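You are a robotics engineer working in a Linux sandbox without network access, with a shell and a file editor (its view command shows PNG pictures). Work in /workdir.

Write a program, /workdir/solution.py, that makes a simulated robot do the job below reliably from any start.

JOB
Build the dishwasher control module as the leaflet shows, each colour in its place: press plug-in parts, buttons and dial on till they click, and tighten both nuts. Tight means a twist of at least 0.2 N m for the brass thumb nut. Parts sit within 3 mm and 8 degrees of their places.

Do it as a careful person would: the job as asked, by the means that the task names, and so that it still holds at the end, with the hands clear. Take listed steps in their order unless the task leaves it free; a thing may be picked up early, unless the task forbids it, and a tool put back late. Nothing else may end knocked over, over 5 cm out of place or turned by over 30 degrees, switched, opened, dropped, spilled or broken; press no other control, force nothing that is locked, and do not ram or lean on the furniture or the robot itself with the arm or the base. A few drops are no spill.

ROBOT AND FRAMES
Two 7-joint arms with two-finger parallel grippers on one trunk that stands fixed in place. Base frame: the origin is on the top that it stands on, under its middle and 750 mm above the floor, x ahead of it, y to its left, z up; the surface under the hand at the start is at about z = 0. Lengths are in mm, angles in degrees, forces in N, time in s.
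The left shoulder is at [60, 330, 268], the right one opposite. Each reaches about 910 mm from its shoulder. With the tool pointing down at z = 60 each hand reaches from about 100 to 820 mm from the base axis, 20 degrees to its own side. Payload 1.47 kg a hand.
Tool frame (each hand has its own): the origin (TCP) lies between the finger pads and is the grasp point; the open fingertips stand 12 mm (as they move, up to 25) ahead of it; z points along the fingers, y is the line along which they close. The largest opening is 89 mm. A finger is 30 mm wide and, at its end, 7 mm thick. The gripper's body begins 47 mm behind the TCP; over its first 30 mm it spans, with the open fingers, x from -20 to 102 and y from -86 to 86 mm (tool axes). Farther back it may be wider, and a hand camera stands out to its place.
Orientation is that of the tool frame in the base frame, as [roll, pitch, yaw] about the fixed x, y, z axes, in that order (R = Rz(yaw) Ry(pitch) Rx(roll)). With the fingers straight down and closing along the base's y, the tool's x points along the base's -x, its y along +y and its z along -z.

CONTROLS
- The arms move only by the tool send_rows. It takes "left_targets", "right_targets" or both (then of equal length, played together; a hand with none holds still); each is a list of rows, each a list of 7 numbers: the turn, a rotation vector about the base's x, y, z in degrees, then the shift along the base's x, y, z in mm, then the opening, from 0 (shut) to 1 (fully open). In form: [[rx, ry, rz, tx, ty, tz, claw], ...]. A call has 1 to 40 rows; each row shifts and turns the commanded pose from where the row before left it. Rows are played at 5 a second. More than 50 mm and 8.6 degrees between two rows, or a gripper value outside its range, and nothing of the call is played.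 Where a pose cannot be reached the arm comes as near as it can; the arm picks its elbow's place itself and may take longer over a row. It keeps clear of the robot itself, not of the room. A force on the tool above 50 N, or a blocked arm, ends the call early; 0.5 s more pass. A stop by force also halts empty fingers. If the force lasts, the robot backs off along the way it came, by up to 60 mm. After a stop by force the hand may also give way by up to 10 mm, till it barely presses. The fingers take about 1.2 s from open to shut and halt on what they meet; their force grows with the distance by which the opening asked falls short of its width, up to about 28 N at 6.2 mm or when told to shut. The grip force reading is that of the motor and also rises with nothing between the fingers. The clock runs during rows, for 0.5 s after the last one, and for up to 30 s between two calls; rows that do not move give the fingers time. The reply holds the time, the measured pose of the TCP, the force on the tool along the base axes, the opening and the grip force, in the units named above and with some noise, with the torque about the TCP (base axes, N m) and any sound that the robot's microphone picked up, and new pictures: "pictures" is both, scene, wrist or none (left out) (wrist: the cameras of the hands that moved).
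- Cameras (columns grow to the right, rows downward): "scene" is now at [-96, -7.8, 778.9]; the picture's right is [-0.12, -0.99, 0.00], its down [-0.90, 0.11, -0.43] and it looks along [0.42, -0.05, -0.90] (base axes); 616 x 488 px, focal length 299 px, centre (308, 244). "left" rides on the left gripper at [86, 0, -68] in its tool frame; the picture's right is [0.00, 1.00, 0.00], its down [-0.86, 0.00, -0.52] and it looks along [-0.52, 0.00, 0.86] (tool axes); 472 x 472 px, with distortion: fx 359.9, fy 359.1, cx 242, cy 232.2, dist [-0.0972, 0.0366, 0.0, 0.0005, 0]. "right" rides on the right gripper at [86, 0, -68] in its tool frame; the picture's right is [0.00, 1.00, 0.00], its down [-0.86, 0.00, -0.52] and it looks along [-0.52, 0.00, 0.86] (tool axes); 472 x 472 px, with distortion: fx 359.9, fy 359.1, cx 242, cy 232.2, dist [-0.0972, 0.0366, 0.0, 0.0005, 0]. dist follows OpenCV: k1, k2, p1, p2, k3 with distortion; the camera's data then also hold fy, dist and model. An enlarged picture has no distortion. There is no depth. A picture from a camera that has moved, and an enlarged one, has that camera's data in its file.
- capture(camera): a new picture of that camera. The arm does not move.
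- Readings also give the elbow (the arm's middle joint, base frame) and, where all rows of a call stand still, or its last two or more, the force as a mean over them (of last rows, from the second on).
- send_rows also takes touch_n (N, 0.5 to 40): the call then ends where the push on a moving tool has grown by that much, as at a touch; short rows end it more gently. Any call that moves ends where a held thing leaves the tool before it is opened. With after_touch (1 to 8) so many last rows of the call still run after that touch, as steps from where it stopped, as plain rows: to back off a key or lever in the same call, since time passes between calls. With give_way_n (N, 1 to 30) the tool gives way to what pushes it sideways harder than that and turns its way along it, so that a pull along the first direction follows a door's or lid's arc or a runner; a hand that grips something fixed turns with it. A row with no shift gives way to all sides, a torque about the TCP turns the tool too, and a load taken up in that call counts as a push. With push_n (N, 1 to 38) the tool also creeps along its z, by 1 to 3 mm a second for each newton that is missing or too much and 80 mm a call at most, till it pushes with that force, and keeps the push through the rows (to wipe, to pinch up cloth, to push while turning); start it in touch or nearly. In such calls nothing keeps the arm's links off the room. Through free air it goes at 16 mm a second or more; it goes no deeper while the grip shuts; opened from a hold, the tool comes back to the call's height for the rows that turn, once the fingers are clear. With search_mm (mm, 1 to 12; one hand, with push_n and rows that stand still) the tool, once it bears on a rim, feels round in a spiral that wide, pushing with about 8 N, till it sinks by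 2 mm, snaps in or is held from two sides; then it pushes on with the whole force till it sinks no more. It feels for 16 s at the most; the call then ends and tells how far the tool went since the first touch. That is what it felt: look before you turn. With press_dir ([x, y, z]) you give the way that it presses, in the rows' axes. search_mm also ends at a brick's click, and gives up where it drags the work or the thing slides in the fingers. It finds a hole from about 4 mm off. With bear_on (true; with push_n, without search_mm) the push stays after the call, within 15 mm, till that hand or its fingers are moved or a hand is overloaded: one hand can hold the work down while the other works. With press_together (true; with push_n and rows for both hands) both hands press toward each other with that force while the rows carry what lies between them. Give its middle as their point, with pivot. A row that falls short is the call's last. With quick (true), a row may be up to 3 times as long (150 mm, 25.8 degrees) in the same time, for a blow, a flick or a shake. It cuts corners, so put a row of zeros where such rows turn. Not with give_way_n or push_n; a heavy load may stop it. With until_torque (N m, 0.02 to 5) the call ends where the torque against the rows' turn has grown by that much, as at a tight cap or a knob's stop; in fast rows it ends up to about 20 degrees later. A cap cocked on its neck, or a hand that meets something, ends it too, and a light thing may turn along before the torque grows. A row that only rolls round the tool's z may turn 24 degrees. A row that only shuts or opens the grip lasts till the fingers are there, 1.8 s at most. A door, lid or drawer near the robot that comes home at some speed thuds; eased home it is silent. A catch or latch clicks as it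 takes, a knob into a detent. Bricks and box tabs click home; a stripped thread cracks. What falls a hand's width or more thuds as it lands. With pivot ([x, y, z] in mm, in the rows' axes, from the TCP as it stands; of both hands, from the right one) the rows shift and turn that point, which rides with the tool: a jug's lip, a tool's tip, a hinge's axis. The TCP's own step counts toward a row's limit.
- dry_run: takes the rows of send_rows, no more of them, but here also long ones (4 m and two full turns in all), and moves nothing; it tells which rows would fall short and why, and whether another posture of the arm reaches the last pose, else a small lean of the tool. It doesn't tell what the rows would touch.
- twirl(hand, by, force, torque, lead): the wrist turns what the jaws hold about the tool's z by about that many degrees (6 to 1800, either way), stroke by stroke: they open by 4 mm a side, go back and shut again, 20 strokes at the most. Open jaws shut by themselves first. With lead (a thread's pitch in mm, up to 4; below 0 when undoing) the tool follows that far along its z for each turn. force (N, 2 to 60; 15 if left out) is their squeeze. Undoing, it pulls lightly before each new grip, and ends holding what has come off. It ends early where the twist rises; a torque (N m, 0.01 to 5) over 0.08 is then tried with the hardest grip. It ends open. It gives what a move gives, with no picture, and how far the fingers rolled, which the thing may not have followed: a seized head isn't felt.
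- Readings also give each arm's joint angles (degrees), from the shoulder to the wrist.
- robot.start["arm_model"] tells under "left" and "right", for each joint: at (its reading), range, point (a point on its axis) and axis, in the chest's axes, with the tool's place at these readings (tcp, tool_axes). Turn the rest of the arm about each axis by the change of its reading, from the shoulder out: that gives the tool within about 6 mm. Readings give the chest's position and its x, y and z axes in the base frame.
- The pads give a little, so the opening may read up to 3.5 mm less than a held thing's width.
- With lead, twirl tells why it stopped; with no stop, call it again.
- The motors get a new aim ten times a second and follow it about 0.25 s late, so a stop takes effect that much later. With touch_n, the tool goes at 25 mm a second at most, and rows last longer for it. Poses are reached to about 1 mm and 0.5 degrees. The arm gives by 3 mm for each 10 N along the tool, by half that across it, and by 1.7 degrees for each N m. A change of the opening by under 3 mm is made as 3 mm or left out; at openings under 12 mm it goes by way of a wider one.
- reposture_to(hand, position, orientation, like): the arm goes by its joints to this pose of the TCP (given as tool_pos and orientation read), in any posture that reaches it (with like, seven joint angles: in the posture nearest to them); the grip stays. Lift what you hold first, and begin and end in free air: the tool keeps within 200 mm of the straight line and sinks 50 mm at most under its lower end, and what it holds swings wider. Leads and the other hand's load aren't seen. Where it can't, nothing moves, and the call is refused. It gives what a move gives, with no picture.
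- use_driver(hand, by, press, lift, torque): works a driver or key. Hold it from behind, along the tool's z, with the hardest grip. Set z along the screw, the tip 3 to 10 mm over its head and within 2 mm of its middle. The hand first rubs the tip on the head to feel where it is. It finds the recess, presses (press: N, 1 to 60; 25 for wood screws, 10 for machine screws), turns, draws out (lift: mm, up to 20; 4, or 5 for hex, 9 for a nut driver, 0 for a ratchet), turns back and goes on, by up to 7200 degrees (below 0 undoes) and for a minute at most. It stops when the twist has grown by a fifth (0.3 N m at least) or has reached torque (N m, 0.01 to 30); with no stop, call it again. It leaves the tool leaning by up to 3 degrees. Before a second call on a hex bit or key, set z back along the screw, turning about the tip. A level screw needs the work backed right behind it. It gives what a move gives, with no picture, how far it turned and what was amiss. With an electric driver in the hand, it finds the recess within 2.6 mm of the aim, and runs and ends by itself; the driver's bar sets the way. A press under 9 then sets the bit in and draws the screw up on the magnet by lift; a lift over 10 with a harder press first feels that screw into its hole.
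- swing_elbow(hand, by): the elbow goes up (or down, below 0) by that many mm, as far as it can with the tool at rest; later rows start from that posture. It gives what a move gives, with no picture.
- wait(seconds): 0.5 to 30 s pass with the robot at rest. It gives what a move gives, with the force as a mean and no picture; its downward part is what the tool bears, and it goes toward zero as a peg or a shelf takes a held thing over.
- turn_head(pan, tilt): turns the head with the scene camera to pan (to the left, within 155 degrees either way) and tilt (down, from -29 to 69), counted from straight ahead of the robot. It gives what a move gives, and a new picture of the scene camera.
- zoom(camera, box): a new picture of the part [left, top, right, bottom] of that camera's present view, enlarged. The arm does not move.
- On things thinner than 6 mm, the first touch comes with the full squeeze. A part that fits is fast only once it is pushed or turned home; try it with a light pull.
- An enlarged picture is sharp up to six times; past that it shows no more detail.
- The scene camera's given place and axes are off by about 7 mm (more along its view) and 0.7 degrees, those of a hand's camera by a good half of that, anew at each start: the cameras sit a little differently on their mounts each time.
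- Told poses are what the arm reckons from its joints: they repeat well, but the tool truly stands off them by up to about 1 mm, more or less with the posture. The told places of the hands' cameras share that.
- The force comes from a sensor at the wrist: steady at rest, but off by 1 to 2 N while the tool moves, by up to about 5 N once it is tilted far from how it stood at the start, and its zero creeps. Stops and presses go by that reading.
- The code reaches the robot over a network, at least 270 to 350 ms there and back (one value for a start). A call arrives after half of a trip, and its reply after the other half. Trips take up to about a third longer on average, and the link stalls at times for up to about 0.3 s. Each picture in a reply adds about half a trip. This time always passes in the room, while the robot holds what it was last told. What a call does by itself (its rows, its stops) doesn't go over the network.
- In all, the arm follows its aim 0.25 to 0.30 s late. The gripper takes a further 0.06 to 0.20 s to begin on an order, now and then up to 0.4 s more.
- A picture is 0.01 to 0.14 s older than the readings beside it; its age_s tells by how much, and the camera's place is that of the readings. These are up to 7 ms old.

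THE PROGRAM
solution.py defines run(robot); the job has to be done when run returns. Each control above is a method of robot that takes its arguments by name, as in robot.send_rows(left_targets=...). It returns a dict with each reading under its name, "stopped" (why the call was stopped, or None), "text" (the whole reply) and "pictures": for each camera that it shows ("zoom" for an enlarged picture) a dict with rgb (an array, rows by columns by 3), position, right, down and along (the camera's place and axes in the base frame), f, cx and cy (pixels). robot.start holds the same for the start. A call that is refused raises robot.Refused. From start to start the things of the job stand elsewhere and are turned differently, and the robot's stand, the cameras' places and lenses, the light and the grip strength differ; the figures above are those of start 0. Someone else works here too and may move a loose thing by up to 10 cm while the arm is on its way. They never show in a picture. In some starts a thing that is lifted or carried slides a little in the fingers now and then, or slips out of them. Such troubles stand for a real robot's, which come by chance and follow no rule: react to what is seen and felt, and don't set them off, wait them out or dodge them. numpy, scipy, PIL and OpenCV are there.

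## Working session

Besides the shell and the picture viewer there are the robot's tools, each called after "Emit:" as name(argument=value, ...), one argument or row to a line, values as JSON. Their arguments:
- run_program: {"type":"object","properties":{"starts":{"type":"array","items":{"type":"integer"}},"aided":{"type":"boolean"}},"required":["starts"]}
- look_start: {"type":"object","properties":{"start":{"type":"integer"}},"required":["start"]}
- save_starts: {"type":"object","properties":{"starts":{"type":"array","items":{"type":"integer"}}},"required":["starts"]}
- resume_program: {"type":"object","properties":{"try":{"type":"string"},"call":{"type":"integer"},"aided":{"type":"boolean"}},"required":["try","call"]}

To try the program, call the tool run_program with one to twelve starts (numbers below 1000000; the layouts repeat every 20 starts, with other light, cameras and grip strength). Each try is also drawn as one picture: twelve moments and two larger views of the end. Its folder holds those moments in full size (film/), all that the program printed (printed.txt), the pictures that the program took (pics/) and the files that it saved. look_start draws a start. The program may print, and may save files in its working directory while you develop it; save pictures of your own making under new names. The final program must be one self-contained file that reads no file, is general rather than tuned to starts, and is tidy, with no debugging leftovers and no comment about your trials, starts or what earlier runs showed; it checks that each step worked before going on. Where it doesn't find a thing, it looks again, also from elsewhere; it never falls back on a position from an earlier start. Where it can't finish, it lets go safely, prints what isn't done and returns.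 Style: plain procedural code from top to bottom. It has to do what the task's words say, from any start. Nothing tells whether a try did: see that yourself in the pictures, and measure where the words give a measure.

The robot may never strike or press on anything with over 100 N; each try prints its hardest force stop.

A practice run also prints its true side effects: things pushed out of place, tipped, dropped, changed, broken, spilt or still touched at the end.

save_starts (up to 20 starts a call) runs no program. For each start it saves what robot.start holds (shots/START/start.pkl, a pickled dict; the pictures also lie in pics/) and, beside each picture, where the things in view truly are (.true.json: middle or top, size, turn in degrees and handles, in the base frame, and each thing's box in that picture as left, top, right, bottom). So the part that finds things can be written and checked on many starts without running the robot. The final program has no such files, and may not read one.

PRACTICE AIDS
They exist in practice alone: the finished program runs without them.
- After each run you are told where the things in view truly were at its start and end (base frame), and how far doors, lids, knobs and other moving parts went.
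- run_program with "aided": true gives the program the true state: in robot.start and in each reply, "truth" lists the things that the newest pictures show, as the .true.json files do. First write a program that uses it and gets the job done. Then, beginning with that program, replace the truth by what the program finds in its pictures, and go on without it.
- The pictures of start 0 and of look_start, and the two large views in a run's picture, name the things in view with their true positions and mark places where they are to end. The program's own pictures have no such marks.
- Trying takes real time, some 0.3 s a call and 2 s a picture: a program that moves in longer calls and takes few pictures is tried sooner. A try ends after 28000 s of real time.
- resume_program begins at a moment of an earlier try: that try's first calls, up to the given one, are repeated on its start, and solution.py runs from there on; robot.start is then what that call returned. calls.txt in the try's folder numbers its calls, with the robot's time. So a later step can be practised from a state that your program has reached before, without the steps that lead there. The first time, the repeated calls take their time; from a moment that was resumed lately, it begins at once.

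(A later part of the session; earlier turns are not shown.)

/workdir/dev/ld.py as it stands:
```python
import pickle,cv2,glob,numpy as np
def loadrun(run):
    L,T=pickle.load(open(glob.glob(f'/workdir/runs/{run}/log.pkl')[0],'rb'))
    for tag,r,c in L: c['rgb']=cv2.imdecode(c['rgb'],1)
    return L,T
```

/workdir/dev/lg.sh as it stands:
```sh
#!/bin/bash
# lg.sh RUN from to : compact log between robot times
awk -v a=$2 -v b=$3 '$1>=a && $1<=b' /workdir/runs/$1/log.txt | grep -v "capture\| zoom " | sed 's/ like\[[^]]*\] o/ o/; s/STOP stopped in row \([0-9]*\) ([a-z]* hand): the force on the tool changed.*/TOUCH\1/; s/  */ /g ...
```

```bash
cd /workdir && cat dev/sol/c_search*; cat dev/off.py
```

```text
# ---------------------------------------------------------------------------------------------
# Making out the things on the bench
# ---------------------------------------------------------------------------------------------

SURE = .53
CELL = 2
MAP_CORNER = np.array([-100, -860])
MAP_SIZE = 460, 860
MAP_PLACES = np.indices(MAP_SIZE).transpose(1, 2, 0) * CELL + MAP_CORNER


def cells_of(points):
    """The map's rows and columns under these points."""
    cells = np.round((np.asarray(points)[..., :2] - MAP_CORNER) / CELL).astype(int)
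    return cells[..., 0].clip(0, MAP_SIZE[0] - 1), cells[..., 1].clip(0, MAP_SIZE[1] - 1)


def distances_from(place):
    return np.linalg.norm(MAP_PLACES - place[:2], axis=2)


def round_kernel(radius):
    return cv2.getStructuringElement(cv2.MORPH_ELLIPSE, (2 * round(radius / CELL) + 1,) * 2)


def grown(image, radius):
    return cv2.dilate(image.astype(np.float32), round_kernel(radius))


def depth_inside(region):
    return cv2.distanceTransform(region.astype(np.uint8), cv2.DIST_L2, 3) * CELL


def onto_map(view, image, z):
    """An image of this view as it lies on the level z, and which cells of the map it shows."""
    points = np.insert(MAP_PLACES.reshape(-1, 2), 2, z, axis=1)
    seen = in_sight(view, points).reshape(MAP_SIZE)
    values = sample(image, project(view, points).reshape(*MAP_SIZE, 2))
    return values, cv2.erode(seen.astype(np.uint8), round_kernel(8)) > 0


def peaks_of(values, spacing, least):
    """Cells whose values stand above their surroundings, the highest first."""
    cells = np.argwhere((values == cv2.dilate(values, round_kernel(spacing))) & (values > least))
    return cells[np.argsort(-values[tuple(cells.T)])]


def height_map(things):
    """A map of the tops of these things."""
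    angles = np.radians(np.arange(0, 360, 30))
    rims = np.array([(1, 1), (1, -1), (-1, 1), (-1, -1)]), np.c_[np.cos(angles), np.sin(angles)]
    hulls = [carry(thing["pose"], [(x + a * width / 2, y + b * depth / 2, z)
                                   for a, b in rims[rounded] for z in (low, high)])
             for thing in things for x, y, width, depth, low, high, rounded in spec_of(thing["name"])["solids"]]
    heights = np.zeros(MAP_SIZE, np.float32)
    for corners in sorted(hulls, key=lambda corners: corners[:, 2].max()):
        outline = np.round((corners[:, :2] - MAP_CORNER)[:, ::-1] / CELL * 16).astype(np.int32)
        cv2.fillConvexPoly(heights, cv2.convexHull(outline), corners[:, 2].max(), shift=4)
    return heights


def support_under(place):
    """The height of what a thing at this place rests on."""
    half = np.array(LARGE["tray"]["size"]) / 2
    offsets = [carry(inverse(tray["pose"]), [*place[:2], 0])[:2] for tray in STATE["trays"]]
    return TRAY_TOP if any((np.abs(offset) < half).all() for offset in offsets) else 0


def hsv_of(rgb):
    hue, saturation, brightness = np.moveaxis(cv2.cvtColor(rgb.reshape(1, -1, 3), cv2.COLOR_RGB2HSV), 2, 0)
    return [channel.reshape(rgb.shape[:-1]) for channel in (wrap(hue), saturation, brightness)]


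def has_colour(name, rgb):
    ranges = COLOURS[name.split()[0]]
    return np.all([(low <= value) & (value <= high) for value, (low, high) in zip(hsv_of(rgb), ranges)], 0)


def likeness(name, view):
    """From 0 to 1: how far each pixel has the colour of this large thing's border."""
    hue, saturation, brightness = hsv_of(view["rgb"])
    dark = (2.2 - 2.5 * brightness / np.percentile(brightness, 85)).clip(0, 1)
    if name == "board":
        return (hue > 95) & (hue < 175) & (saturation > .3)
    if name == "tray":
        return np.where((hue > 10) & (hue < 50) & (saturation > .35), 1, dark / 2)
    return dark * (saturation < .35)


def rough_places(name, views):
    """Scores and poses at which a rectangle of a large thing's size and colour stands out."""
    total, count = np.zeros((2, *MAP_SIZE), np.float32)
    for view in views:
        values, seen = onto_map(view, likeness(name, view).astype(np.float32), 25 if name == "fascia" else 10)
        total, count = total + values * seen, count + seen
    share = np.where(count > 0, total / np.maximum(count, 1), .3).astype(np.float32)
    offsets = np.indices((201, 201)).transpose(1, 2, 0) * CELL - 100 * CELL
    half, angles, scores = np.array(spec_of(name)["size"]) / 2, np.arange(0, 180, 3), []
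    for angle in angles:
        beyond = (np.abs(offsets @ turn("z", angle)[:2, :2]) - half).max(2)
        inside, around = (beyond < 0) & (beyond > -14), (beyond > 0) & (beyond < 14)
        scores.append(cv2.filter2D(share, -1, inside / inside.sum() - around / around.sum()))
    scores = np.array(scores)
    cells = [(i, j) for i, j in peaks_of(scores.max(0), 100, .25) if abs(MAP_PLACES[i, j, 1]) < 620]
    return [(scores[:, i, j].max(), shift(*MAP_PLACES[i, j], 0) @ turn("z", angles[scores[:, i, j].argmax()]))
            for i, j in cells[:3]]


def best_view(name, views, pose):
    return max(views, key=lambda view: in_sight(view, carry(pose, shape_of(name)["points"])).sum())


def fit_large(name, view, guess, span, lift=0):
    """Fits a large thing that lies flat, either way round."""
    return best_of([fit_flat(view, shape_of(name), guess @ turn("z", way), span, (-2, -1, 0, 1, 2), 1.5,
                             (9, 9, lift, 0, 0, 5), 6) for way in (0, 180)], guess)


def surety(name, view, quality, pose):
    """A fit's quality, but for the fascia, whose outline is the housing's, no more than that of its face."""
    face = make_shape(LARGE["fascia"]["solids"][1:], 3)
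    return min(quality, fit_quality(match_edges(view, face, pose, .8)) + .1) if name == "fascia" else quality


def leanings(pose, leans):
    """The pose leant by each of these angles in each of eight directions."""
    return [nudged(pose, np.r_[0, 0, 0, lean * np.cos(way), lean * np.sin(way), 0], np.eye(3))
            for lean in leans for way in np.arange(8 if lean else 1) * np.pi / 4]


def at_height(view, pose, z):
    """The pose brought to this height along its line of sight."""
    return shift(*on_level(view, project(view, pose[:3, 3]), z) - pose[:3, 3]) @ pose


def fit_fallen(view, name, place):
    """Fits a large thing that lies near this place, at any turn and maybe propped up on something."""
    shape, level, fits = shape_of(name), np.eye(3)[:2], []
    guesses = [shift(*place[:2], z) @ turn("z", angle) for z in (10, 40) for angle in range(0, 360, 3)]
    rough = []
    for pose in likely_placings(view, shape, guesses, 100, 4, level):
        if len(rough) < 4 and not any(alike(at_height(view, pose, other[2, 3]), other, 12, 5) for other in rough):
            rough.append(pose)
    for pose in rough:
        guesses = [guess for z in range(5, 70, 10) for guess in leanings(at_height(view, pose, z), (0, 7, 14, 21))]
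        fits += [refine(view, shape, start, np.full(6, 20), reaches=(4, 3, 3, 2, 2, 1.2, .8))
                 for start in likely_placings(view, shape, guesses, 10, 2, level)[:5]]
    return best_of(fits, shift(*place))


def find_large(name, views):
    """The pose of a large thing, or None."""
    guesses, fits = [guess for _, guess in rough_places(name, views)], []
    for guess in guesses:
        guess = raised(guess, 0 if name == "unit" else support_under(guess[:3, 3]))
        view = best_view(name, views, guess)
        quality, pose = fit_large(name, view, guess, 12, 2 if STATE["calibrated"] else 8)
        fits.append((surety(name, view, quality, pose), pose))
    for guess in [STATE["fallen"][name], *guesses] if name in STATE["fallen"] else []:
        if best_of(fits, None)[0] < .55:
            view = best_view(name, views, guess)
            quality, pose = fit_fallen(view, name, guess[:3, 3])
            fits.append((surety(name, view, quality, pose), pose))
    quality, pose = best_of(fits, None)
    return pose if quality > .48 else None


def enclosure(view):
    """For each pixel, the weakest of the edges that it meets within a part's width all round."""
    weakest = np.inf
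    for angle in np.radians(np.arange(0, 360, 22.5)):
        cos, sin = float(np.cos(angle)), float(np.sin(angle))
        ray = cv2.line(np.zeros((41, 41), np.uint8), (20 + round(2 * cos), 20 + round(2 * sin)),
                       (20 + round(17 * cos), 20 + round(17 * sin)), 1)
        slope = np.linalg.norm(cos * view["slope_u"] + sin * view["slope_v"], axis=2)
        weakest = np.minimum(weakest, cv2.dilate(slope, ray).clip(0))
    return np.sqrt(weakest)


def blob_scores(views):
    """A map of how clearly every view shows a small closed outline at each place."""
    closed = np.full(MAP_SIZE, np.inf, np.float32)
    for view in views:
        values, seen = onto_map(view, cv2.GaussianBlur(enclosure(view), (0, 0), 2), 14)
        view["remoteness"] = np.where(seen, distances_from(eye_of(view)[:3, 3]), np.inf)
        closed[seen] = np.minimum(closed[seen], values[seen])
    closed[np.isinf(closed)] = 0
    return cv2.GaussianBlur(closed, (0, 0), 1.5)


def clutter_map(views, known):
    """Where the views don't show bare bench: other things of any height, and what lies beyond."""
    bare, shown = np.zeros((2, *MAP_SIZE), bool)
    for view in views:
        slope = np.sqrt((view["slope_u"] ** 2 + view["slope_v"] ** 2).sum(2))
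        values, seen = onto_map(view, slope / (1.5 + view["faint"]), 0)
        edges = cv2.dilate((values > 1).astype(np.uint8), round_kernel(5)) > 0
        _, patches = cv2.connectedComponents((seen & (known | ~edges)).astype(np.uint8), connectivity=4)
        bare |= np.isin(patches, patches[known & seen]) & (patches > 0)
        shown |= seen
    near_robot = MAP_PLACES[..., 0] < 300
    _, patches, sizes, _ = cv2.connectedComponentsWithStats((~bare & (shown | ~near_robot)).astype(np.uint8))
    large = sizes[:, 2:4].max(1) * CELL > 80
    return large[patches] & (patches > 0)


def rest_poses(name, place):
    """The ways in which a small part can rest at this place."""
    width, depth, height = spec_of(name)["size"]
    ways = [(height, np.eye(4)), (depth, turn("x", 90))]
    if not is_round(name):
        ways.append((width, turn("y", 90)))
    if not spec_of(name)["marked"]:
        ways.append((height, turn("x", 180)))
    return [shift(*place[:2], support_under(place) + tall / 2) @ way for tall, way in ways]


def fit_resting(view, name, rest, span):
    """Fits a small part that rests in this way, at any turn."""
    spec, on_end = spec_of(name), abs(rest[2, 2]) > .7
    spins = on_end and is_round(name)
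    angles = (0,) if spins else np.arange(0, 180 if on_end or spec["marked"] else 360, 160 / max(spec["size"]))
    return fit_flat(view, shape_of(name), rest, span, angles, slack=(9, 9, .5, 1, 1, 0 if spins else 9))


def fit_leaning(view, name, pose):
    """Fits a small part that is propped up on something, near this pose."""
    guesses = [raised(guess, lean / 8) for lean in (12, 24) for guess in leanings(pose, [lean])]
    placings = likely_placings(view, shape_of(name), guesses, 6, 1, np.eye(3)[:2])[:4]
    return best_of([refine(view, shape_of(name), start, (9, 9, 2, 9, 9, 9)) for start in placings], pose)


def upper_colours(view, name, pose):
    """Colours from round the face that a part turns upward."""
    half = np.array(spec_of(name)["size"]) / 2
    up = np.abs(pose[2, :3]).argmax()
    angles = np.radians(np.arange(0, 360, 10))
    ring = np.insert(np.c_[np.cos(angles), np.sin(angles)], up, 0, axis=1)
    if is_round(name):
        points = ring * half * (.7 if up == 2 else .4)
    else:
        points = ring / np.abs(ring).max(1, keepdims=True) * (half - 1.1)
    points[:, up] = np.sign(pose[2, up]) * (half[up] - .3)
    return sample(view["rgb"], project(view, carry(pose, points)))


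def right_way_round(view, name, pose):
    """The pose with its ends changed over if the mark, or its absence, on the nearer end says so."""
    spec = spec_of(name)
    if not spec["marked"]:
        return pose
    end = 1 if carry(inverse(pose), eye_of(view)[:3, 3])[2] > 0 else -1
    grid = (np.indices((21, 21)).reshape(2, -1).T - 10) / 10 * .82
    reach = np.linalg.norm(grid, axis=1) if is_round(name) else np.abs(grid).max(1)
    points = np.c_[grid * spec["size"][:2] / 2, np.full(len(grid), spec["size"][2] / 2 * end)]
    tones = 16 * np.sqrt(sample(cv2.GaussianBlur(view["rgb"], (0, 0), 2), project(view, carry(pose, points))))
    unlike = np.linalg.norm(tones - np.median(tones[(reach > .7) & (reach < .85)], 0), axis=1)
    has_mark = np.percentile(unlike[reach < .65], 93) > 34
    return pose if has_mark == (end == spec["marked"]) else pose @ turn("x", 180)


def identify(view, place, names, span):
    """The part of one of these names that the view shows within span of the place, or None."""
    around = np.c_[(np.indices((17, 17)).reshape(2, -1).T - 8) * 1.5 + place[:2], np.full(289, 15)]
    colours = sample(view["rgb"], project(view, around))
    names = [name for name in names if has_colour(name, colours).sum() > 12]
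    found = []
    for kind in {name.split()[-1] for name in names}:
        for rest in rest_poses(kind, place):
            pose = fit_resting(view, kind, rest, span)[1]
            quality, colours = all_round_quality(view, shape_of(kind), pose), upper_colours(view, kind, pose)
            found += [dict(name=name, pose=pose, quality=quality, merit=evidence(view, shape_of(kind), pose, quality))
                      for name in names if name.endswith(kind) and has_colour(name, colours).mean() > .7]
    found.sort(key=lambda thing: -thing["merit"])
    for thing in found[:2] if found and found[0]["quality"] < SURE else []:
        pose = fit_leaning(view, thing["name"], thing["pose"])[1]
        quality = all_round_quality(view, shape_of(thing["name"]), pose)
        if quality > found[0]["quality"] + .1:
            found[0] = dict(thing, pose=pose, quality=quality)
    if not found or found[0]["quality"] < .45:
        return None
    return dict(found[0], pose=right_way_round(view, found[0]["name"], found[0]["pose"]))
import sys,glob,time,pickle; sys.path.insert(0,'/workdir/dev')
for f in sorted(glob.glob('/workdir/dev/sol/[a-y]_*.py')): exec(compile(open(f).read(),f,'exec'))
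from ld import loadrun; from sheet import sheet
np.set_printoptions(precision=2,suppress=True,linewidth=200)
def reset(): STATE.update(mount={h:np.eye(4) for h in HANDS},things=[],trays=[])
def V(r,c):
    STATE['reading']=r
    h=min(HANDS,key=lambda h:np.linalg.norm(np.array(r[h+'_tool_pos'])-c['position']))
    return make_view(h,c)
def draw(v,shape,pose,txt='',k=1):
    im=cv2.resize(v['rgb'][:,:,::-1].astype(np.uint8),None,fx=k,fy=k); P,_=visible_edges(v,shape,pose)
    for u,w in (project(v,carry(pose,P))+.5)*k-.5: cv2.circle(im,(int(u*16),int(w*16)),18,(255,0,255),-1,cv2.LINE_AA,4)
    cv2.putText(im,txt,(5,24),0,.8,(0,0,255),2); return im
def tw(T): return np.r_[T[:3,3],Rotation.from_matrix(T[:3,:3]).as_rotvec(degrees=True)]
ALL=sorted({n for n,*_ in PLUG_INS+NUTS+KNOBS})
def setup(s,L,fast=True):
    M=pickle.load(open('/workdir/dev/mounts.pkl','rb')); STATE['mount']=M[s]
    import os
    f=f'/workdir/dev/cache/{s}.pkl'; os.makedirs('/workdir/dev/cache',exist_ok=True)
    if not os.path.exists(f):
        vs=[V(r,c) for tag,r,c in L if tag=='survey']; D={}
        D['trays']=[fit_large('tray',vs,g,3)[1] for sc,g in rough_places('tray',vs) if sc>.45]
        for n in ('housing','board','fascia'):
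            D[n]=max(((sc*q,p) for sc,g in rough_places(n,vs) for q,p in [fit_large(n,vs,shift(0,0,8*(n!='housing'))@g,12)]),key=lambda e:e[0])[1]
        pickle.dump(D,open(f,'wb'))
    D=pickle.load(open(f,'rb')); STATE['trays']=D['trays']; return D
def pics(run):
    out=[]
    with open(f'/workdir/runs/{run}/pics.pkl','rb') as f:
        while True:
            try: out.append(pickle.load(f))
            except EOFError: return {p[0]:p for p in out}
def view_of(p):
    n,cam,r,c,st=p; STATE.update(st); STATE['reading']=r
    c=dict(c,rgb=cv2.imdecode(c['rgb'],1)); return make_view(cam,c)
def plain(v,txt='',size=None):
    im=v['rgb'][:,:,::-1].astype(np.uint8).copy(); cv2.putText(im,txt,(5,30),0,1,(0,0,255),2)
    return cv2.resize(im,(size,size),interpolation=cv2.INTER_AREA) if size else im
def grid(ims,cols,size=300,out='/workdir/dev/s1.png'):
    ims=[cv2.resize(i,(size,size),interpolation=cv2.INTER_AREA) for i in ims]; ims+=[0*ims[0]]*(-len(ims)%cols)
    cv2.imwrite(out,np.vstack([np.hstack(ims[k:k+cols]) for k in range(0,len(ims),cols)]))
def idlog(run):
    import re; out=[]; n=None
    for l in open(f'/workdir/runs/{run}/log.txt'):
        m=re.search(r'#(\d+) zoom',l)
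        if m: n=int(m[1])
        m=re.search(r'identify \[([^]]*)\] -> (.*) \(',l)
        if m: out.append((n,np.array(m[1].split(),float),m[2]))
    return out
```

```bash
cd /workdir && for s in 13 14; do echo == $s; grep -n "STOP" runs/017_start$s/log.txt | grep -v "force on the tool changed\|twist\|torque" | cut -c1-260; done; ls runs/017_start13 | head -20
```

```text
== 13
507:  663.3 #308 r send 2 {'push_n': 14, 'search_mm': 3} [167.9 -92.   57. ] az81 t0.5 F[0.2, -0.7, 2.3] Tz-0.01 o 15.9  STOP stopped in row 2 (right hand): it sank and bears again, or is held from two
539:  707.7 #327 r send 2 {'push_n': 14, 'search_mm': 3} [ 197.4 -170.1   55.9] az66 t-0.5 F[0.8, -1.0, 0.7] Tz-0.02 o 12.0 snap STOP stopped in row 2 (right hand): it sank and bears again, or is held from two
626:  832.5 #383 l send 2 {'push_n': 14, 'search_mm': 3} [219.7 -46.3  54.3] az-69 t1.7 F[-1.0, -0.5, 0.6] Tz0.01 o 18.0 snap STOP stopped in row 2 (left hand): it sank and bears again, or is held from two 
654:  871.0 #402 l send 2 {'push_n': 14, 'search_mm': 3} [259.5 -60.4  55.3] az80 t0.0 F[-0.6, 0.2, 1.1] Tz0.0 o 20.1 snap STOP stopped in row 2 (left hand): it sank and bears again, or is held from two 
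839: 1166.4 #536 r send 2 {'push_n': 14, 'search_mm': 3} [180.6 -31.7  56.6] az82 t0.2 F[0.3, -0.4, 1.0] Tz-0.01 o 12.0  STOP stopped in row 2 (right hand): it sank and bears again, or is held from two
1061: 1540.1 #709 r send 16 {'touch_n': 3} [218.7  15.   86.7] az124 t1.1 F[0.6, -0.4, -1.4] Tz-0.02 o 26.1  STOP stopped in row 3 (right hand): the force on the tool passed its limit at 50
1062: 1555.8 #710 r send 2 {'push_n': 8, 'search_mm': 3} [218.2  14.2  83.4] az124 t2.3 F[1.5, 0.4, -0.3] Tz-0.03 o 26.1  STOP stopped in row 2 (right hand): it sank and bears again, or is held from two
1203: 1799.9 #829 r send 2 {'push_n': 14, 'search_mm': 3} [ 238.5 -161.6   79.5] az65 t0.5 F[0.6, -0.8, 0.7] Tz-0.01 o 17.7 snap STOP stopped in row 2 (right hand): it sank and bears again, or is held from two
1230: 1835.3 #847 r send 2 {'push_n': 14, 'search_mm': 3} [ 244.1 -133.2   78.9] az95 t0.3 F[0.2, -1.3, 0.7] Tz-0.03 o 18.0 snap STOP stopped in row 2 (right hand): it sank and bears again, or is held from two
1276: 1899.4 #879 r send 2 {'push_n': 14, 'search_mm': 3} [ 249.8 -105.5   79.1] az259 t0.4 F[0.5, -0.7, 0.8] Tz-0.04 o 18.0 snap STOP stopped in row 2 (right hand): it sank and bears again, or is held from two
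1334: 1982.0 #917 r send 2 {'push_n': 14, 'search_mm': 3} [265.3 -11.2  80.7] az-11 t1.0 F[1.2, -0.7, 0.6] Tz-0.02 o 27.9  STOP stopped in row 2 (right hand): it sank and bears again, or is held from two
== 14
269:  332.0 #164 l send 2 {'push_n': 14, 'search_mm': 3} [148.3 -38.1  56.9] az-82 t-0.2 F[-0.6, 0.1, 2.6] Tz0.01 o 15.9  STOP stopped in row 2 (left hand): it sank and bears again, or is held from two 
331:  431.0 #210 l send 2 {'push_n': 14, 'search_mm': 3} [142.5  -3.4  56.4] az-80 t-0.0 F[-0.6, -0.4, 3.3] Tz0.01 o 15.9  STOP stopped in row 2 (left hand): it sank and bears again, or is held from two 
340:  449.4 #219 l send 8 {'push_n': 1} [142.   -4.7  67.8] az-80 t-0.1 F[-0.5, 0.6, 1.2] Tz0.01 o 0.0  STOP stopped in row 2 (left hand): the force on the tool passed its limit at 50 
477:  622.8 #299 l send 2 {'push_n': 14, 'search_mm': 3} [134.7  27.4  56.4] az-81 t-1.3 F[0.6, 0.5, 1.6] Tz0.0 o 15.9  STOP stopped in row 2 (left hand): it sank and bears again, or is held from two 
640:  837.0 #403 l send 2 {'push_n': 14, 'search_mm': 3} [185.3  -4.1  56.2] az70 t-2.0 F[-1.2, -0.4, 1.8] Tz0.01 o 12.6  STOP stopped in row 2 (left hand): it sank and bears again, or is held from two 
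697:  909.9 #442 l send 2 {'push_n': 14, 'search_mm': 3} [211.2  87.8  56.3] az-81 t0.0 F[-0.9, 0.8, 2.5] Tz0.03 o 20.0 snap STOP stopped in row 2 (left hand): it sank and bears again, or is held from two 
743:  974.6 #474 l send 2 {'push_n': 14, 'search_mm': 3} [128.5  63.5  56.6] az-80 t-0.7 F[0.5, 0.1, 1.8] Tz0.01 o 11.8  STOP stopped in row 2 (left hand): it sank and bears again, or is held from two 
828: 1102.6 #532 l send 2 {'push_n': 14, 'search_mm': 3} [122.9 117.3  57.1] az-81 t0.4 F[-1.0, -0.8, 3.0] Tz0.01 o 11.8  STOP stopped in row 2 (left hand): it sank and bears again, or is held from two 
1145: 1594.4 #788 r send 2 {'push_n': 14, 'search_mm': 3} [227.9 -15.6  79.4] az99 t0.3 F[-0.1, -0.8, 0.8] Tz-0.01 o 18.1 snap STOP stopped in row 2 (right hand): it sank and bears again, or is held from two
1174: 1630.0 #808 r send 2 {'push_n': 14, 'search_mm': 3} [223.1  11.8  80.9] az114 t0.6 F[-0.9, -0.4, 0.6] Tz0.01 o 17.8 snap STOP stopped in row 2 (right hand): it sank and bears again, or is held from two
1201: 1665.0 #826 r send 2 {'push_n': 14, 'search_mm': 3} [219.2  39.8  76.7] az114 t0.8 F[-0.5, -0.2, 0.6] Tz-0.01 o 17.8 snap STOP stopped in row 2 (right hand): it sank and bears again, or is held from two
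calls.txt
film
film.png
log.txt
pics
pics.pkl
printed.txt
solution.py
```

```bash
cd /workdir && dev/lg.sh 017_start14 400 680 150; echo; dev/lg.sh 017_start13 1515 1570 150
```

```text
 402.8 #198 l send 1 [320. 218.7 118.5] az0 t-0.2 F[-0.2, -0.5, 0.2] o 25.9 
 404.4 #199 l send 4 [318.7 216.6 65.1] az-0 t0.1 F[-0.4, -0.2, 0.3] o 25.9 
 406.7 #200 l send 7 {touch_n: 4} [318.8 217.1 39.6] az-0 t0.2 F[-0.3, -0.5, 0.2] o 25.9 
 408.4 #201 l send 4 {touch_n: 4} [318.8 216.4 33.2] az-0 t-0.2 F[0.1, -0.5, 0.3] o 25.9 
 410.0 #202 l send 1 [318.8 216.4 33.3] az0 t-0.1 F[-0.3, -0.4, 0.3] o 15.9 
 411.8 #203 l send 5 [319. 216.4 117.8] az0 t-0.1 F[0.0, -0.3, 0.2] o 15.9 
 414.2 #204 l repo 0 [141.8 -4.8 140.6] az-80 t-0.8 j[ 74. -16. 2. 149. 1. 48. -5.] o 15.9 
 414.2 seated_tool [142.2 -4.7 55.3] az-80 t-0.9
 415.8 #205 l send 4 [142.6 -4.4 86.7] az-80 t-1.0 F[-0.4, -0.4, 0.1] o 15.9 
 415.8 check_hold relay q0.58 [-0.9 -0.8 -0.1 0. 0. -0. ] slid q0.62 [-0.1 -0.7 -1. 0. 1.6 -0. ]
 415.8 check_seat relay q0.54 [ 0.9 -0.5 -0.2]
 415.8 seated_tool [141.9 -4.8 55.2] az-81 t-0.9
 418.2 #207 l send 3 [141.9 -5. 69.1] az-81 t-0.5 F[-0.1, -0.5, 0.3] o 15.9 
 419.6 #208 l send 3 {touch_n: 3} [142. -5. 64.8] az-81 t-0.9 F[-0.3, -0.1, 0.1] o 15.9 
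 422.1 #209 l send 16 {touch_n: 3} [141.7 -5. 59. ] az-81 t-1.0 F[-0.3, -0.3, 0.1] o 15.9 TOUCH8
 431.0 #210 l send 2 {push_n: 14, search_mm: 3} [142.5 -3.4 56.4] az-80 t-0.0 F[-0.6, -0.4, 3.3] o 15.9 STOP stopped in row 2 (left hand): it sank and
 433.5 #211 l send 8 {push_n: 22} [142.7 -5.2 56.2] az-80 t0.6 F[-0.4, -0.2, 21.7] o 15.9 
 435.5 #212 l send 6 {push_n: 1} [142. -3.3 56.4] az-80 t0.3 F[0.9, -1.2, 2.5] o 15.9 
 437.0 #213 l send 1 [141.8 -2.7 55.7] az-80 t0.3 F[-0.2, -0.5, 0.3] o 21.8 
 438.4 #214 l send 3 [141.6 -2.5 81.1] az-80 t0.4 F[-0.2, -0.3, 0.2] o 21.8 
 439.7 #215 l send 2 [142.8 -3.4 82.4] az-80 t-0.2 F[0.0, -0.4, 0.3] o 21.8 
 441.1 #216 l send 1 [142.7 -3.5 82.4] az-80 t-0.5 F[-0.2, -0.5, 0.2] o 0.0 
 445.4 #217 l send 18 {touch_n: 3} [142.5 -4. 68.9] az-80 t-0.2 F[-0.1, -0.3, 0.5] o 0.0 TOUCH17
 448.2 #218 l send 10 {push_n: 31} [142.9 -5.3 67.7] az-80 t0.3 F[0.8, -0.7, 28.5] o 0.0 snap 
 449.4 #219 l send 8 {push_n: 1} [142. -4.7 67.8] az-80 t-0.1 F[-0.5, 0.6, 1.2] o 0.0 STOP stopped in row 2 (left hand): the force on the tool passed 
 449.4 add_to_unit DONE (relay, -38, 42, 22) clicked True
 451.2 #220 l send 5 [142.4 -3.8 152.4] az-80 t0.3 F[-0.3, -0.2, 0.1] o 0.0 
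 451.2 == ROUND (relay, -4, 42, 22)
 451.2 plan_grip relay cost 3.5 left tip gap5 [327.9 621.5 28.3] az135 t-10.0
 454.0 #221 l repo 0 [235.3 309. 132.5] az27 t-3.9 j[ 0. -64. 0. 177. 6. 68. 25.] o 0.0 
 456.4 #222 l repo 0 [327.2 621.7 113.3] az135 t-10.2 j[-47. -3. -5. 141. 14. 44. 73.] o 0.0 
 456.4 identify [335. 615.] -> relay q0.93 [334.2 613.4 8.1] yaw45.7 lean90.6
 456.4 plan_grip relay cost 0.5 left tip gap5 [327.2 620.3 28.6] az136 t-10.0
 460.3 #224 l send 1 [328. 621.1 113.5] az135 t-10.1 F[-0.1, -0.4, 0.4] o 30.0 
 461.9 #225 l send 4 [327.2 620.5 60.9] az136 t-10.1 F[-0.3, -0.2, 0.4] o 30.0 
 464.2 #226 l send 7 {touch_n: 4} [326.8 619.7 34.3] az136 t-9.8 F[0.2, -0.2, 0.5] o 30.0 
 465.7 #227 l send 3 {touch_n: 4} [327.8 620.3 28.6] az136 t-9.8 F[-0.3, -0.3, 0.4] o 30.0 
 467.3 #228 l send 1 [327.7 620.2 28.5] az136 t-9.8 F[-0.2, -0.2, 0.5] o 20.0 
 469.2 #229 l send 5 [327.2 620.5 113.6] az136 t-9.9 F[-0.4, -0.2, 0.2] o 20.0 
 469.2 plan_setting_down cost 6.4 [320. 202.5 32.7] az90 t66.0
 471.1 #230 l send 3 [327.5 620.6 149.5] az136 t-9.9 F[-0.3, -0.2, 0.2] o 20.0 
 472.8 #231 l repo 0 [323.5 411.1 150.5] az111 t18.9 j[-35. -29. 30. 155. -4. 59. 104.] o 20.0 
 475.4 #232 l repo 0 [319.6 202. 150. ] az90 t65.9 j[-64. -32. 115. 129. -16. 87. 139.] o 20.0 
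 476.7 #233 l send 2 [320.1 202.7 117.9] az90 t66.1 F[-0.9, 0.0, 0.2] Tz-0.12 o 20.0 
 478.3 #234 l send 4 [320.6 202.6 62.8] az90 t66.0 F[-0.8, 0.1, 0.2] Tz-0.1 o 20.0 
 481.0 #235 l send 9 {touch_n: 4} [319.5 202.6 32.6] az90 t66.0 F[-0.8, 0.3, 0.2] Tz-0.11 o 20.0 
 483.3 #236 l send 13 {touch_n: 2} [319.8 201.9 27.2] az90 t66.0 F[-0.8, 0.1, 1.0] Tz-0.13 o 20.0 TOUCH7
 484.7 #237 l send 1 [319.8 201.9 27.1] az90 t66.0 F[-1.0, 0.0, 0.5] Tz-0.13 o 30.0 
 486.6 #238 l send 5 [319.5 203. 112. ] az90 t66.0 F[-0.9, 0.0, 0.2] Tz-0.13 o 30.0 
 486.6 == ROUND (relay, -4, 42, 22)
 486.6 plan_grip relay cost 3.2 left fit gap5 [319.8 219.4 33.4] az0 t0.0
 488.4 #239 l send 3 [319.6 202.8 149.8] az90 t66.0 F[-0.7, 0.0, 0.1] Tz-0.1 o 30.0 
 490.5 #240 l repo 0 [319.3 210.8 149.7] az53 t31.4 j[-18. -32. 62. 150. -4. 63. 86.] o 30.0 
 492.9 #241 l repo 0 [319.5 218.8 149.8] az-0 t0.0 j[ 22. -32. 1. 160. 1. 52. 22.] o 30.0 
 494.2 #242 l send 2 [320.2 219.4 118.7] az0 t0.0 F[-0.3, -0.2, 0.3] o 30.0 
 494.2 identify [320. 219.] -> relay q0.89 [318.9 215.8 11.1] yaw0.3 lean0.7
 494.2 plan_grip relay cost 0.5 left fit gap5 [318.9 215.8 33.3] az0 t0.0
 497.1 #244 l send 1 [320.1 219.5 118.7] az0 t0.0 F[-0.1, -0.2, 0.4] o 25.9 
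 498.7 #245 l send 4 [318.7 216.1 65.2] az0 t-0.1 F[0.2, -0.4, 0.4] o 25.9 
 501.0 #246 l send 7 {touch_n: 4} [318.9 216.3 39.8] az0 t-0.1 F[0.0, -0.3, 0.4] o 25.9 
 502.6 #247 l send 4 {touch_n: 4} [319.3 215.6 33.2] az0 t0.3 F[-0.2, -0.4, 0.3] o 25.9 
 504.3 #248 l send 1 [319.2 215.6 33.2] az0 t0.3 F[-0.2, -0.4, 0.5] o 0.0 
 505.9 #249 l send 1 [319.2 215.6 33.2] az0 t0.3 F[-0.1, -0.3, 0.4] o 25.9 
 507.8 #250 l send 5 [318.7 215.2 117.7] az0 t0.3 F[0.0, -0.2, 0.1] o 25.9 
 507.8 PRINT Setback: the fingers didnt get hold of the relay
 507.8 == ROUND (relay, -4, 42, 22)
 507.8 plan_grip relay cost 100.0
 507.8 plan_grip relay cost 100.0
 507.8 PRINT Setback: the relay cant be reached
 507.8 == ROUND (relay, -4, 42, 22)
 507.8 plan_grip relay cost 29.6 left move gap5 [231.9 565.6 36.7] az88 t0.0
 510.4 #251 l repo 0 [274.4 390.4 120. ] az44 t0.3 j[-16. -46. 0. 173. 0. 53. 28.] o 25.9 
 512.1 #252 l repo 0 [232. 565.2 122.1] az88 t-0.1 j[-53. -26. -1. 161. -0. 45. 35.] o 25.9 
 512.1 identify [232. 566.] -> None
 512.1 PRINT Setback: the relay isnt where it was
 512.1 == ROUND (relay, -4, 42, 22)
 512.1 plan_grip relay cost 29.3 left move gap5 [169.8 565.3 38. ] az91 t0.0
 514.8 #254 l repo 0 [170.1 564.9 123.3] az91 t0.0 j[-64. -35. -1. 166. -0. 48. 27.] o 25.9 
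 514.8 identify [170. 565.] -> None
 514.8 PRINT Setback: the relay isnt where it was
 514.8 == ROUND (relay, -4, 42, 22)
 514.8 plan_grip relay cost 40.2 right move gap5 [162.1 310.5 39.8] az-0 t-15.0
 517.9 #256 l repo 0 [200.6 612.5 232.4] az76 t0.1 j[-62. -31. -2. 145. -1. 66. 13.] o 25.9 
 519.4 #257 l repo 0 [230.6 659.1 340.4] az60 t0.1 j[-64. -21. 1. 119. 0. 82. -3.] o 25.9 
 522.8 #258 r repo 0 [ 195.6 -174.9 232.4] az-29 t-6.5 j[ 51. -63. -9. 162. 0. 77. 76.] o 88.8 
 522.8 #258 reposture_to EXC Refused it found no way there; nothing moved {position: array([162., 311., 125.]), like: array([77., 44., -1., 70., 16., 
 522.8 #258 reposture_to EXC Refused it found no way there; nothing moved {position: array([162., 311., 150.]), like: array([77., 43., -1., 68., 16., 
 525.8 #259 r repo 0 [178.8 68.4 191.5] az-16 t-8.4 j[ 72. -9. -2. 133. 10. 55. 80.] o 88.8 
 525.8 #259 reposture_to EXC Refused it found no way there; nothing moved {position: array([162., 311., 150.]), like: array([77., 43., -1., 68., 16., 
 527.4 #260 r send 2 [178.8 67.9 199.6] az-16 t-8.4 F[-1.2, -0.2, -0.3] o 88.8 
 527.4 #260 reposture_to EXC Refused it found no way there; nothing moved {position: array([162., 311., 200.]), like: array([77., 42., -2., 62., 16., 
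 529.5 #261 r repo 0 [170.1 189.2 200.3] az-9 t-11.0 j[ 73. 14. 1. 105. 12. 63. 77.] o 88.8 
 529.5 #261 reposture_to EXC Refused it found no way there; nothing moved {position: array([162., 311., 200.]), like: array([77., 42., -2., 62., 16., 
 531.0 #262 r send 4 [170.4 189.6 214.9] az-9 t-11.0 F[-1.1, -0.3, -0.1] o 88.8 
 531.0 #262 reposture_to EXC Refused it found no way there; nothing moved {position: array([162., 311., 260.]), like: array([77., 44., -4., 50., 17., 
 532.4 #263 r send 3 [170.5 189.6 214.9] az-9 t-11.0 F[-1.3, -0.2, -0.2] o 88.8 
 532.4 #263 reposture_to EXC Refused it found no way there; nothing moved {position: array([166., 250., 260.]), like: array([75., 25., -0., 79., 13., 
 533.8 #264 r send 3 [170.5 189.6 214.9] az-9 t-11.0 F[-1.3, 0.1, -0.1] o 88.8 
 535.8 #265 r repo 0 [ 320.4 -165.7 259.9] az0 t0.2 j[ 32. -34. 0. 142. 0. 71. 32.] o 88.8 
 535.8 #265 reposture_to EXC Refused it found no way there; nothing moved {position: array([162., 311., 260.]), like: array([77., 44., -4., 50., 17., 
 537.7 #266 r send 4 [ 320. -165.2 320.3] az0 t0.1 F[0.0, -0.4, -0.6] o 88.8 
 537.7 #266 reposture_to EXC Refused it found no way there; nothing moved {position: array([160., 308., 318.]), like: array([ 80., 54., -22., 22., 33.
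 540.8 #267 r repo 0 [241.6 72.2 320. ] az1 t-7.6 j[ 78. -7. -15. 110. 6. 78. 60.] o 88.8 
 540.8 #267 reposture_to EXC Refused it found no way there; nothing moved {position: array([160., 308., 318.]), like: array([ 80., 54., -22., 22., 33.
 543.9 #268 r repo 0 [ 320.4 -164.4 320.5] az0 t-0.1 j[ 32. -33. 0. 132. 0. 82. 32.] o 88.8 
 543.9 #268 reposture_to EXC Refused it found no way there; nothing moved {position: array([160., 308., 318.]), like: array([ 80., 54., -22., 22., 33.
 543.9 PRINT Setback: the right hand found no way
 543.9 == ROUND (relay, -4, 42, 22)
 543.9 dry NO
 543.9 plan_grip relay cost 100.0
 543.9 PRINT Setback: the relay cant be reached
 543.9 == ROUND (relay, -4, 42, 22)
 547.9 #269 r repo 0 [ 255.8 -100.1 319.8] az-0 t28.0 j[ 63. -48. 3. 147. -24. 71. 72.] o 88.8 
 550.8 #271 r repo 0 [ 255.7 -320. 319.5] az-0 t27.9 j[ 6. -88. 0. 162. -2. 79. 6.] o 88.8 
 554.1 #273 r repo 0 [ 255.6 -540.4 319.8] az-0 t28.0 j[-64. -52. -2. 149. 25. 73. -70.] o 88.8 
 557.2 #275 r repo 0 [ 230.5 -660.4 340. ] az-60 t0.1 j[-65. -21. 2. 119. 1. 82. -4.] o 88.8 
 559.8 #276 l repo 0 [255.5 559.5 319.7] az-0 t28.0 j[-68. -48. -0. 147. 27. 72. -75.] o 25.9 
 561.9 #277 l send 1 [255.4 559.8 319.7] az0 t28.0 F[-0.4, 0.2, 0.7] o 88.8 
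 565.0 #279 l repo 0 [255.5 329.8 319.7] az0 t28.1 j[ 0. -89. 0. 162. 0. 79. 0.] o 88.8 
 568.1 #281 l repo 0 [255.2 119.1 319.8] az-0 t27.8 j[ 62. -52. 3. 149. -23. 72. 69.] o 88.8 
 568.1 surety unit 0.56 0.56 [175.8 38.9 -0.9] yaw99.5 lean0.0
 568.1 surety unit 0.25 0.25 [ 225. -304.3 5.9] yaw-86.1 lean0.0
 568.1 find_large unit [175.8 38.9 -0.9] yaw99.5 lean0.0
 568.1 surety fascia 0.71 0.63 [ 225.5 -305.6 8.4] yaw-86.2 lean0.0
 568.1 surety fascia 0.31 0.26 [136.3 -36.6 2.5] yaw-170.8 lean0.0
 568.1 surety fascia 0.27 0.20 [249.9 -18.1 -2.7] yaw-170.6 lean0.0
 568.1 find_large fascia [ 225.5 -305.6 8.4] yaw-86.2 lean0.0
 583.5 #283 l repo 0 [254.9 329.8 319.7] az0 t28.2 j[ -0. -89. 0. 162. 0. 79. 0.] o 88.8 
 583.5 identify [356 252] -> relay q0.81 [354.6 252.2 11. ] yaw1.5 lean0.6
 583.5 plan_grip relay cost 3.3 left fit gap5 [354.6 252.2 33.3] az181 t0.0
 590.0 #285 l repo 0 [355. 252.1 118.5] az181 t0.1 j[ 42. -25. -29. 158. -17. 46. -151.] o 88.8 
 590.0 identify [355. 252.] -> relay q0.90 [354.3 251.3 11.1] yaw0.7 lean1.2
 590.0 plan_grip relay cost 1.1 left fit gap5 [354.3 251.3 33.2] az181 t0.0
 594.4 #287 l send 1 [355. 252.1 118.6] az181 t0.0 F[-0.3, -0.4, 0.6] o 26.3 
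 596.0 #288 l send 4 [354.5 251.2 65. ] az181 t0.1 F[-0.3, -0.4, 0.8] o 25.9 
 598.3 #289 l send 7 {touch_n: 4} [354.3 251.4 39.3] az180 t0.1 F[-0.2, -0.2, 0.8] o 25.9 
 599.9 #290 l send 4 {touch_n: 4} [354.4 251.1 32.9] az181 t-0.2 F[-0.3, -0.4, 0.8] o 25.9 
 601.6 #291 l send 1 [354.4 251. 33. ] az181 t-0.2 F[-0.2, -0.3, 0.8] o 15.9 
 603.4 #292 l send 5 [354.1 251.1 118.2] az181 t-0.2 F[-0.1, -0.2, 0.4] o 15.9 
 607.4 #293 l repo 0 [134.5 27.8 140.5] az-81 t-0.9 j[ 73. -23. 3. 155. 2. 49. -6.] o 15.9 
 607.4 seated_tool [135. 27.7 54.9] az-80 t-1.2
 609.1 #294 l send 4 [135.6 27.2 86.1] az-81 t-1.5 F[0.0, 0.0, 0.5] o 15.9 
 609.1 check_hold relay q0.60 [-1.6 -0.7 -0.1 0. 0. -0. ] slid q0.63 [-0.9 -0.7 -0.8 0. 1.3 -0. ]
 609.1 check_seat relay q0.46 [ 2. -2.3 0.3]
 609.1 seated_tool [136.5 28.4 54.8] az-80 t-1.2
 611.5 #296 l send 3 [136.8 29. 69.3] az-80 t-1.5 F[0.0, -0.2, 0.5] o 15.9 
 613.1 #297 l send 4 {touch_n: 3} [136.2 27.8 63.8] az-80 t-1.2 F[-0.1, -0.3, 0.7] o 15.9 
 615.4 #298 l send 16 {touch_n: 3} [136.1 27.8 59.6] az-80 t-1.2 F[-0.2, 0.4, 1.0] o 15.9 TOUCH7
 622.8 #299 l send 2 {push_n: 14, search_mm: 3} [134.7 27.4 56.4] az-81 t-1.3 F[0.6, 0.5, 1.6] o 15.9 STOP stopped in row 2 (left hand): it sank and b
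 625.2 #300 l send 8 {push_n: 22} [135. 27.2 55.9] az-81 t-0.8 F[-0.5, 1.3, 23.9] o 15.9 
 627.3 #301 l send 6 {push_n: 1} [134.9 29.6 56.2] az-81 t-0.9 F[-0.3, -2.9, 2.5] o 15.9 
 628.7 #302 l send 1 [134.6 30.3 56. ] az-81 t-1.2 F[-0.1, 0.0, 0.5] o 21.8 
 630.2 #303 l send 3 [133.9 30.7 81.3] az-81 t-1.2 F[0.1, 0.1, 0.3] o 21.8 
 631.4 #304 l send 2 [138.1 29.7 82.4] az-81 t0.0 F[-0.3, -0.2, 0.5] o 21.8 
 632.9 #305 l send 1 [138.1 29.6 82.3] az-81 t0.0 F[-0.3, -0.2, 0.4] o 0.0 
 636.9 #306 l send 18 {touch_n: 3} [136.1 29.5 69. ] az-81 t-0.1 F[-0.1, -0.1, 1.4] o 0.0 TOUCH16
 639.7 #307 l send 10 {push_n: 31} [136.5 28.1 67.5] az-81 t0.2 F[0.9, 0.3, 30.4] o 0.0 snap 
 642.2 #308 l send 8 {push_n: 1} [134.6 34.7 68.9] az-81 t-1.1 F[-0.2, -0.2, 0.6] o 0.0 
 642.2 add_to_unit DONE (relay, -4, 42, 22) clicked True
 644.0 #309 l send 5 [134.9 34.6 153.1] az-81 t-1.0 F[-0.2, -0.2, 0.3] o 0.0 
 644.0 == ROUND (fuse, -76, 0, 22)
 644.0 plan_grip fuse cost 30.3 left move gap5 [352.8 407.7 37.4] az-76 t0.0
 647.2 #310 l repo 0 [353.3 407.6 122.7] az-76 t0.1 j[-14. -24. -1. 159. -0. 45. -91.] o 0.0 
 647.2 identify [354. 402.] -> fuse q0.66 [353.9 404.3 13.9] yaw104.4 lean90.3
 647.2 plan_grip fuse cost 8.8 left tip gap2.5 [362.4 406.4 37.8] az14 t-3.0
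 651.0 #312 l repo 0 [362.7 405.7 122.7] az14 t-3.1 j[-14. -19. -0. 154. 0. 48. 0.] o 0.0 
 651.0 identify [354. 404.] -> fuse q0.64 [352. 404.9 14.2] yaw105.2 lean89.8
 651.0 plan_grip fuse cost 28.6 left move gap2.5 [352.7 402.3 38.1] az-75 t-15.0
 654.5 #314 l repo 0 [352.9 401.7 123.2] az-75 t-15.0 j[ -4. -22. -1. 157. -20. 49. -66.] o 0.0 
 654.5 identify [352. 405.] -> fuse q0.60 [354. 404.3 13.9] yaw104.7 lean90.3
 654.5 plan_grip fuse cost 8.8 left tip gap2.5 [362.5 406.5 37.8] az15 t-3.0
 657.8 #316 l repo 0 [362.5 406.5 122.7] az15 t-2.9 j[-16. -19. 1. 155. 1. 48. 0.] o 0.0 
 657.8 identify [354. 404.] -> fuse q0.65 [352.2 404.8 14.2] yaw105.2 lean89.8
 657.8 plan_grip fuse cost 28.6 left move gap2.5 [352.9 402.2 38.1] az-75 t-15.0
 657.8 PRINT Setback: no grip on the fuse held good
 657.8 == ROUND (fuse, -76, 0, 22)
 657.8 plan_grip fuse cost 28.6 left move gap2.5 [352.9 402.2 38.1] az-75 t-15.0
 661.8 #318 l repo 0 [352.9 402. 122.8] az-75 t-15.0 j[ -3. -22. -2. 157. -21. 49. -66.] o 0.0 
 661.8 identify [352. 405.] -> fuse q0.61 [354.1 404.4 14. ] yaw104.4 lean90.2
 661.8 plan_grip fuse cost 8.8 left tip gap2.5 [362.7 406.5 37.9] az14 t-3.0
 665.1 #320 l repo 0 [362.5 405.6 122.7] az14 t-3.0 j[-14. -19. 0. 154. 0. 48. 0.] o 0.0 
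 665.1 identify [354. 404.] -> fuse q0.65 [352.3 405. 14.2] yaw105.4 lean89.7
 665.1 plan_grip fuse cost 28.6 left move gap2.5 [353. 402.4 38.1] az-75 t-15.0
 668.6 #322 l repo 0 [353.4 402.1 123.1] az-75 t-15.1 j[ -2. -21. -3. 157. -21. 50. -65.] o 0.0 
 668.6 identify [352. 405.] -> fuse q0.64 [354. 404. 14.] yaw104.0 lean90.3
 668.6 plan_grip fuse cost 8.8 left tip gap2.5 [362.5 406.1 37.8] az14 t-3.0
 672.1 #324 l repo 0 [362.6 405.9 123.1] az14 t-3.3 j[-14. -19. -1. 154. -0. 48. 0.] o 0.0 
 672.1 identify [354. 404.] -> fuse q0.65 [352.1 404.9 14.2] yaw105.1 lean89.8
 672.1 plan_grip fuse cost 28.6 left move gap2.5 [352.8 402.3 38.1] az-75 t-15.0
 672.1 PRINT Setback: no grip on the fuse held good
 672.1 == ROUND (fuse, -76, 0, 22)
 672.1 plan_grip fuse cost 28.6 left move gap2.5 [352.8 402.3 38.1] az-75 t-15.0
 675.9 #326 l repo 0 [353.1 401.9 123.6] az-75 t-14.9 j[ -4. -22. -1. 157. -20. 49. -66.] o 0.0 
 675.9 identify [352. 405.] -> fuse q0.59 [354.1 403.9 14.1] yaw104.7 lean90.3
 675.9 plan_grip fuse cost 29.4 left move gap5 [352.6 409.7 37.5] az-75 t0.0
 678.6 #328 l send 1 [352.9 401.9 123.3] az-75 t-14.9 F[-0.5, -0.1, 0.5] o 28.1 

 1516.9 #695 r repo 0 [ 428.6 -237.2 200.2] az75 t0.2 j[ 15. -15. -1. 138. 0. 58. -61.] o 24.3 
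 1518.6 #696 r send 4 [ 427.9 -236.2 113.1] az75 t-0.3 F[1.5, 0.0, -0.2] o 24.3 
 1518.6 identify [ 428. -237.] -> nut q0.73 [ 427.8 -236.4 8.4] yaw-0.0 lean1.2
 1518.6 plan_grip nut cost 0.0 right fit gap5 [ 427.8 -236.4 28.9] az75 t0.0
 1521.2 #698 r send 1 [ 427.7 -236.2 113. ] az75 t-0.3 F[1.4, 0.0, -0.5] o 36.3 
 1522.9 #699 r send 4 [ 427.9 -236.5 61. ] az75 t0.0 F[1.0, -0.5, -0.4] o 36.3 
 1525.2 #700 r send 7 {touch_n: 4} [ 427.6 -236.5 34.4] az75 t0.0 F[1.5, -0.4, -0.4] o 36.3 
 1526.8 #701 r send 3 {touch_n: 4} [ 427.7 -236.4 28.7] az75 t0.0 F[1.3, -0.5, -0.3] o 36.3 
 1528.6 #702 r send 1 [ 427.9 -236.3 29. ] az75 t0.4 F[1.5, -0.3, 0.2] o 26.1 
 1530.5 #703 r send 5 [ 428. -236. 113.8] az75 t0.1 F[1.3, -0.5, -1.1] o 26.1 
 1532.8 #704 r repo 0 [218.1 13. 163.2] az126 t1.1 j[ 63. -13. 2. 142. 2. 50. -62.] o 26.1 
 1532.8 seated_tool [218.7 12.7 78.1] az126 t1.2
 1534.5 #705 r send 4 [219.3 11.8 110.3] az126 t1.4 F[1.2, -0.2, -1.0] o 26.1 
 1534.5 check_hold nut q0.74 [-0.2 -0.4 -0. -0. -0. -0. ] slid q0.77 [ 1.4 -0.4 -1.5 -0. 4.2 -0. ]
 1534.5 check_seat nut q0.65 [ 2.1 -0.1 -1.4]
 1534.5 seated_tool [219.4 15. 78.1] az124 t1.2
 1537.2 #707 r send 3 [219.5 15. 92. ] az124 t1.2 F[1.6, -0.3, -0.8] o 26.1 
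 1538.8 #708 r send 3 {touch_n: 3} [219.5 15.5 87.4] az124 t1.2 F[1.5, -0.5, -0.9] o 26.1 
 1540.1 #709 r send 16 {touch_n: 3} [218.7 15. 86.7] az124 t1.1 F[0.6, -0.4, -1.4] o 26.1 STOP stopped in row 3 (right hand): the force on the tool pa
 1555.8 #710 r send 2 {push_n: 8, search_mm: 3} [218.2 14.2 83.4] az124 t2.3 F[1.5, 0.4, -0.3] Tz-0.03 o 26.1 STOP stopped in row 2 (right hand): it s
 1557.8 #711 r send 5 {push_n: 4} [218.1 14.2 83.4] az124 t2.3 F[3.7, 1.0, 1.6] o 26.1 
 1557.8 add_to_unit DONE (nut, 108, 10, 50) clicked False
 1560.8 #712 r send 8 {until_torque: 0.12} [218.1 14.2 82.3] az-44 t-2.2 F[5.5, 1.2, -0.8] Tz0.03 o 26.1 
 1563.0 #713 r send 1 [218.1 14.2 82.2] az-44 t-2.2 F[1.5, 0.0, -0.7] o 34.8 
 1565.6 #714 r send 8 [217.1 13.9 82.1] az125 t2.5 F[1.2, -0.2, -0.8] o 34.8 
 1567.0 #715 r send 2 [218.7 13.7 84.4] az124 t0.4 F[1.5, -0.3, -0.5] o 34.8 
 1568.8 #716 r send 1 [218.9 14.1 84.5] az124 t-0.1 F[1.4, -0.5, 0.0] Tz-0.04 o 24.9 
 1569.9 #717 r send 1 [218.9 14.1 84.5] az124 t-0.1 F[0.6, -1.6, 2.5] Tz-0.04 o 24.9 
```

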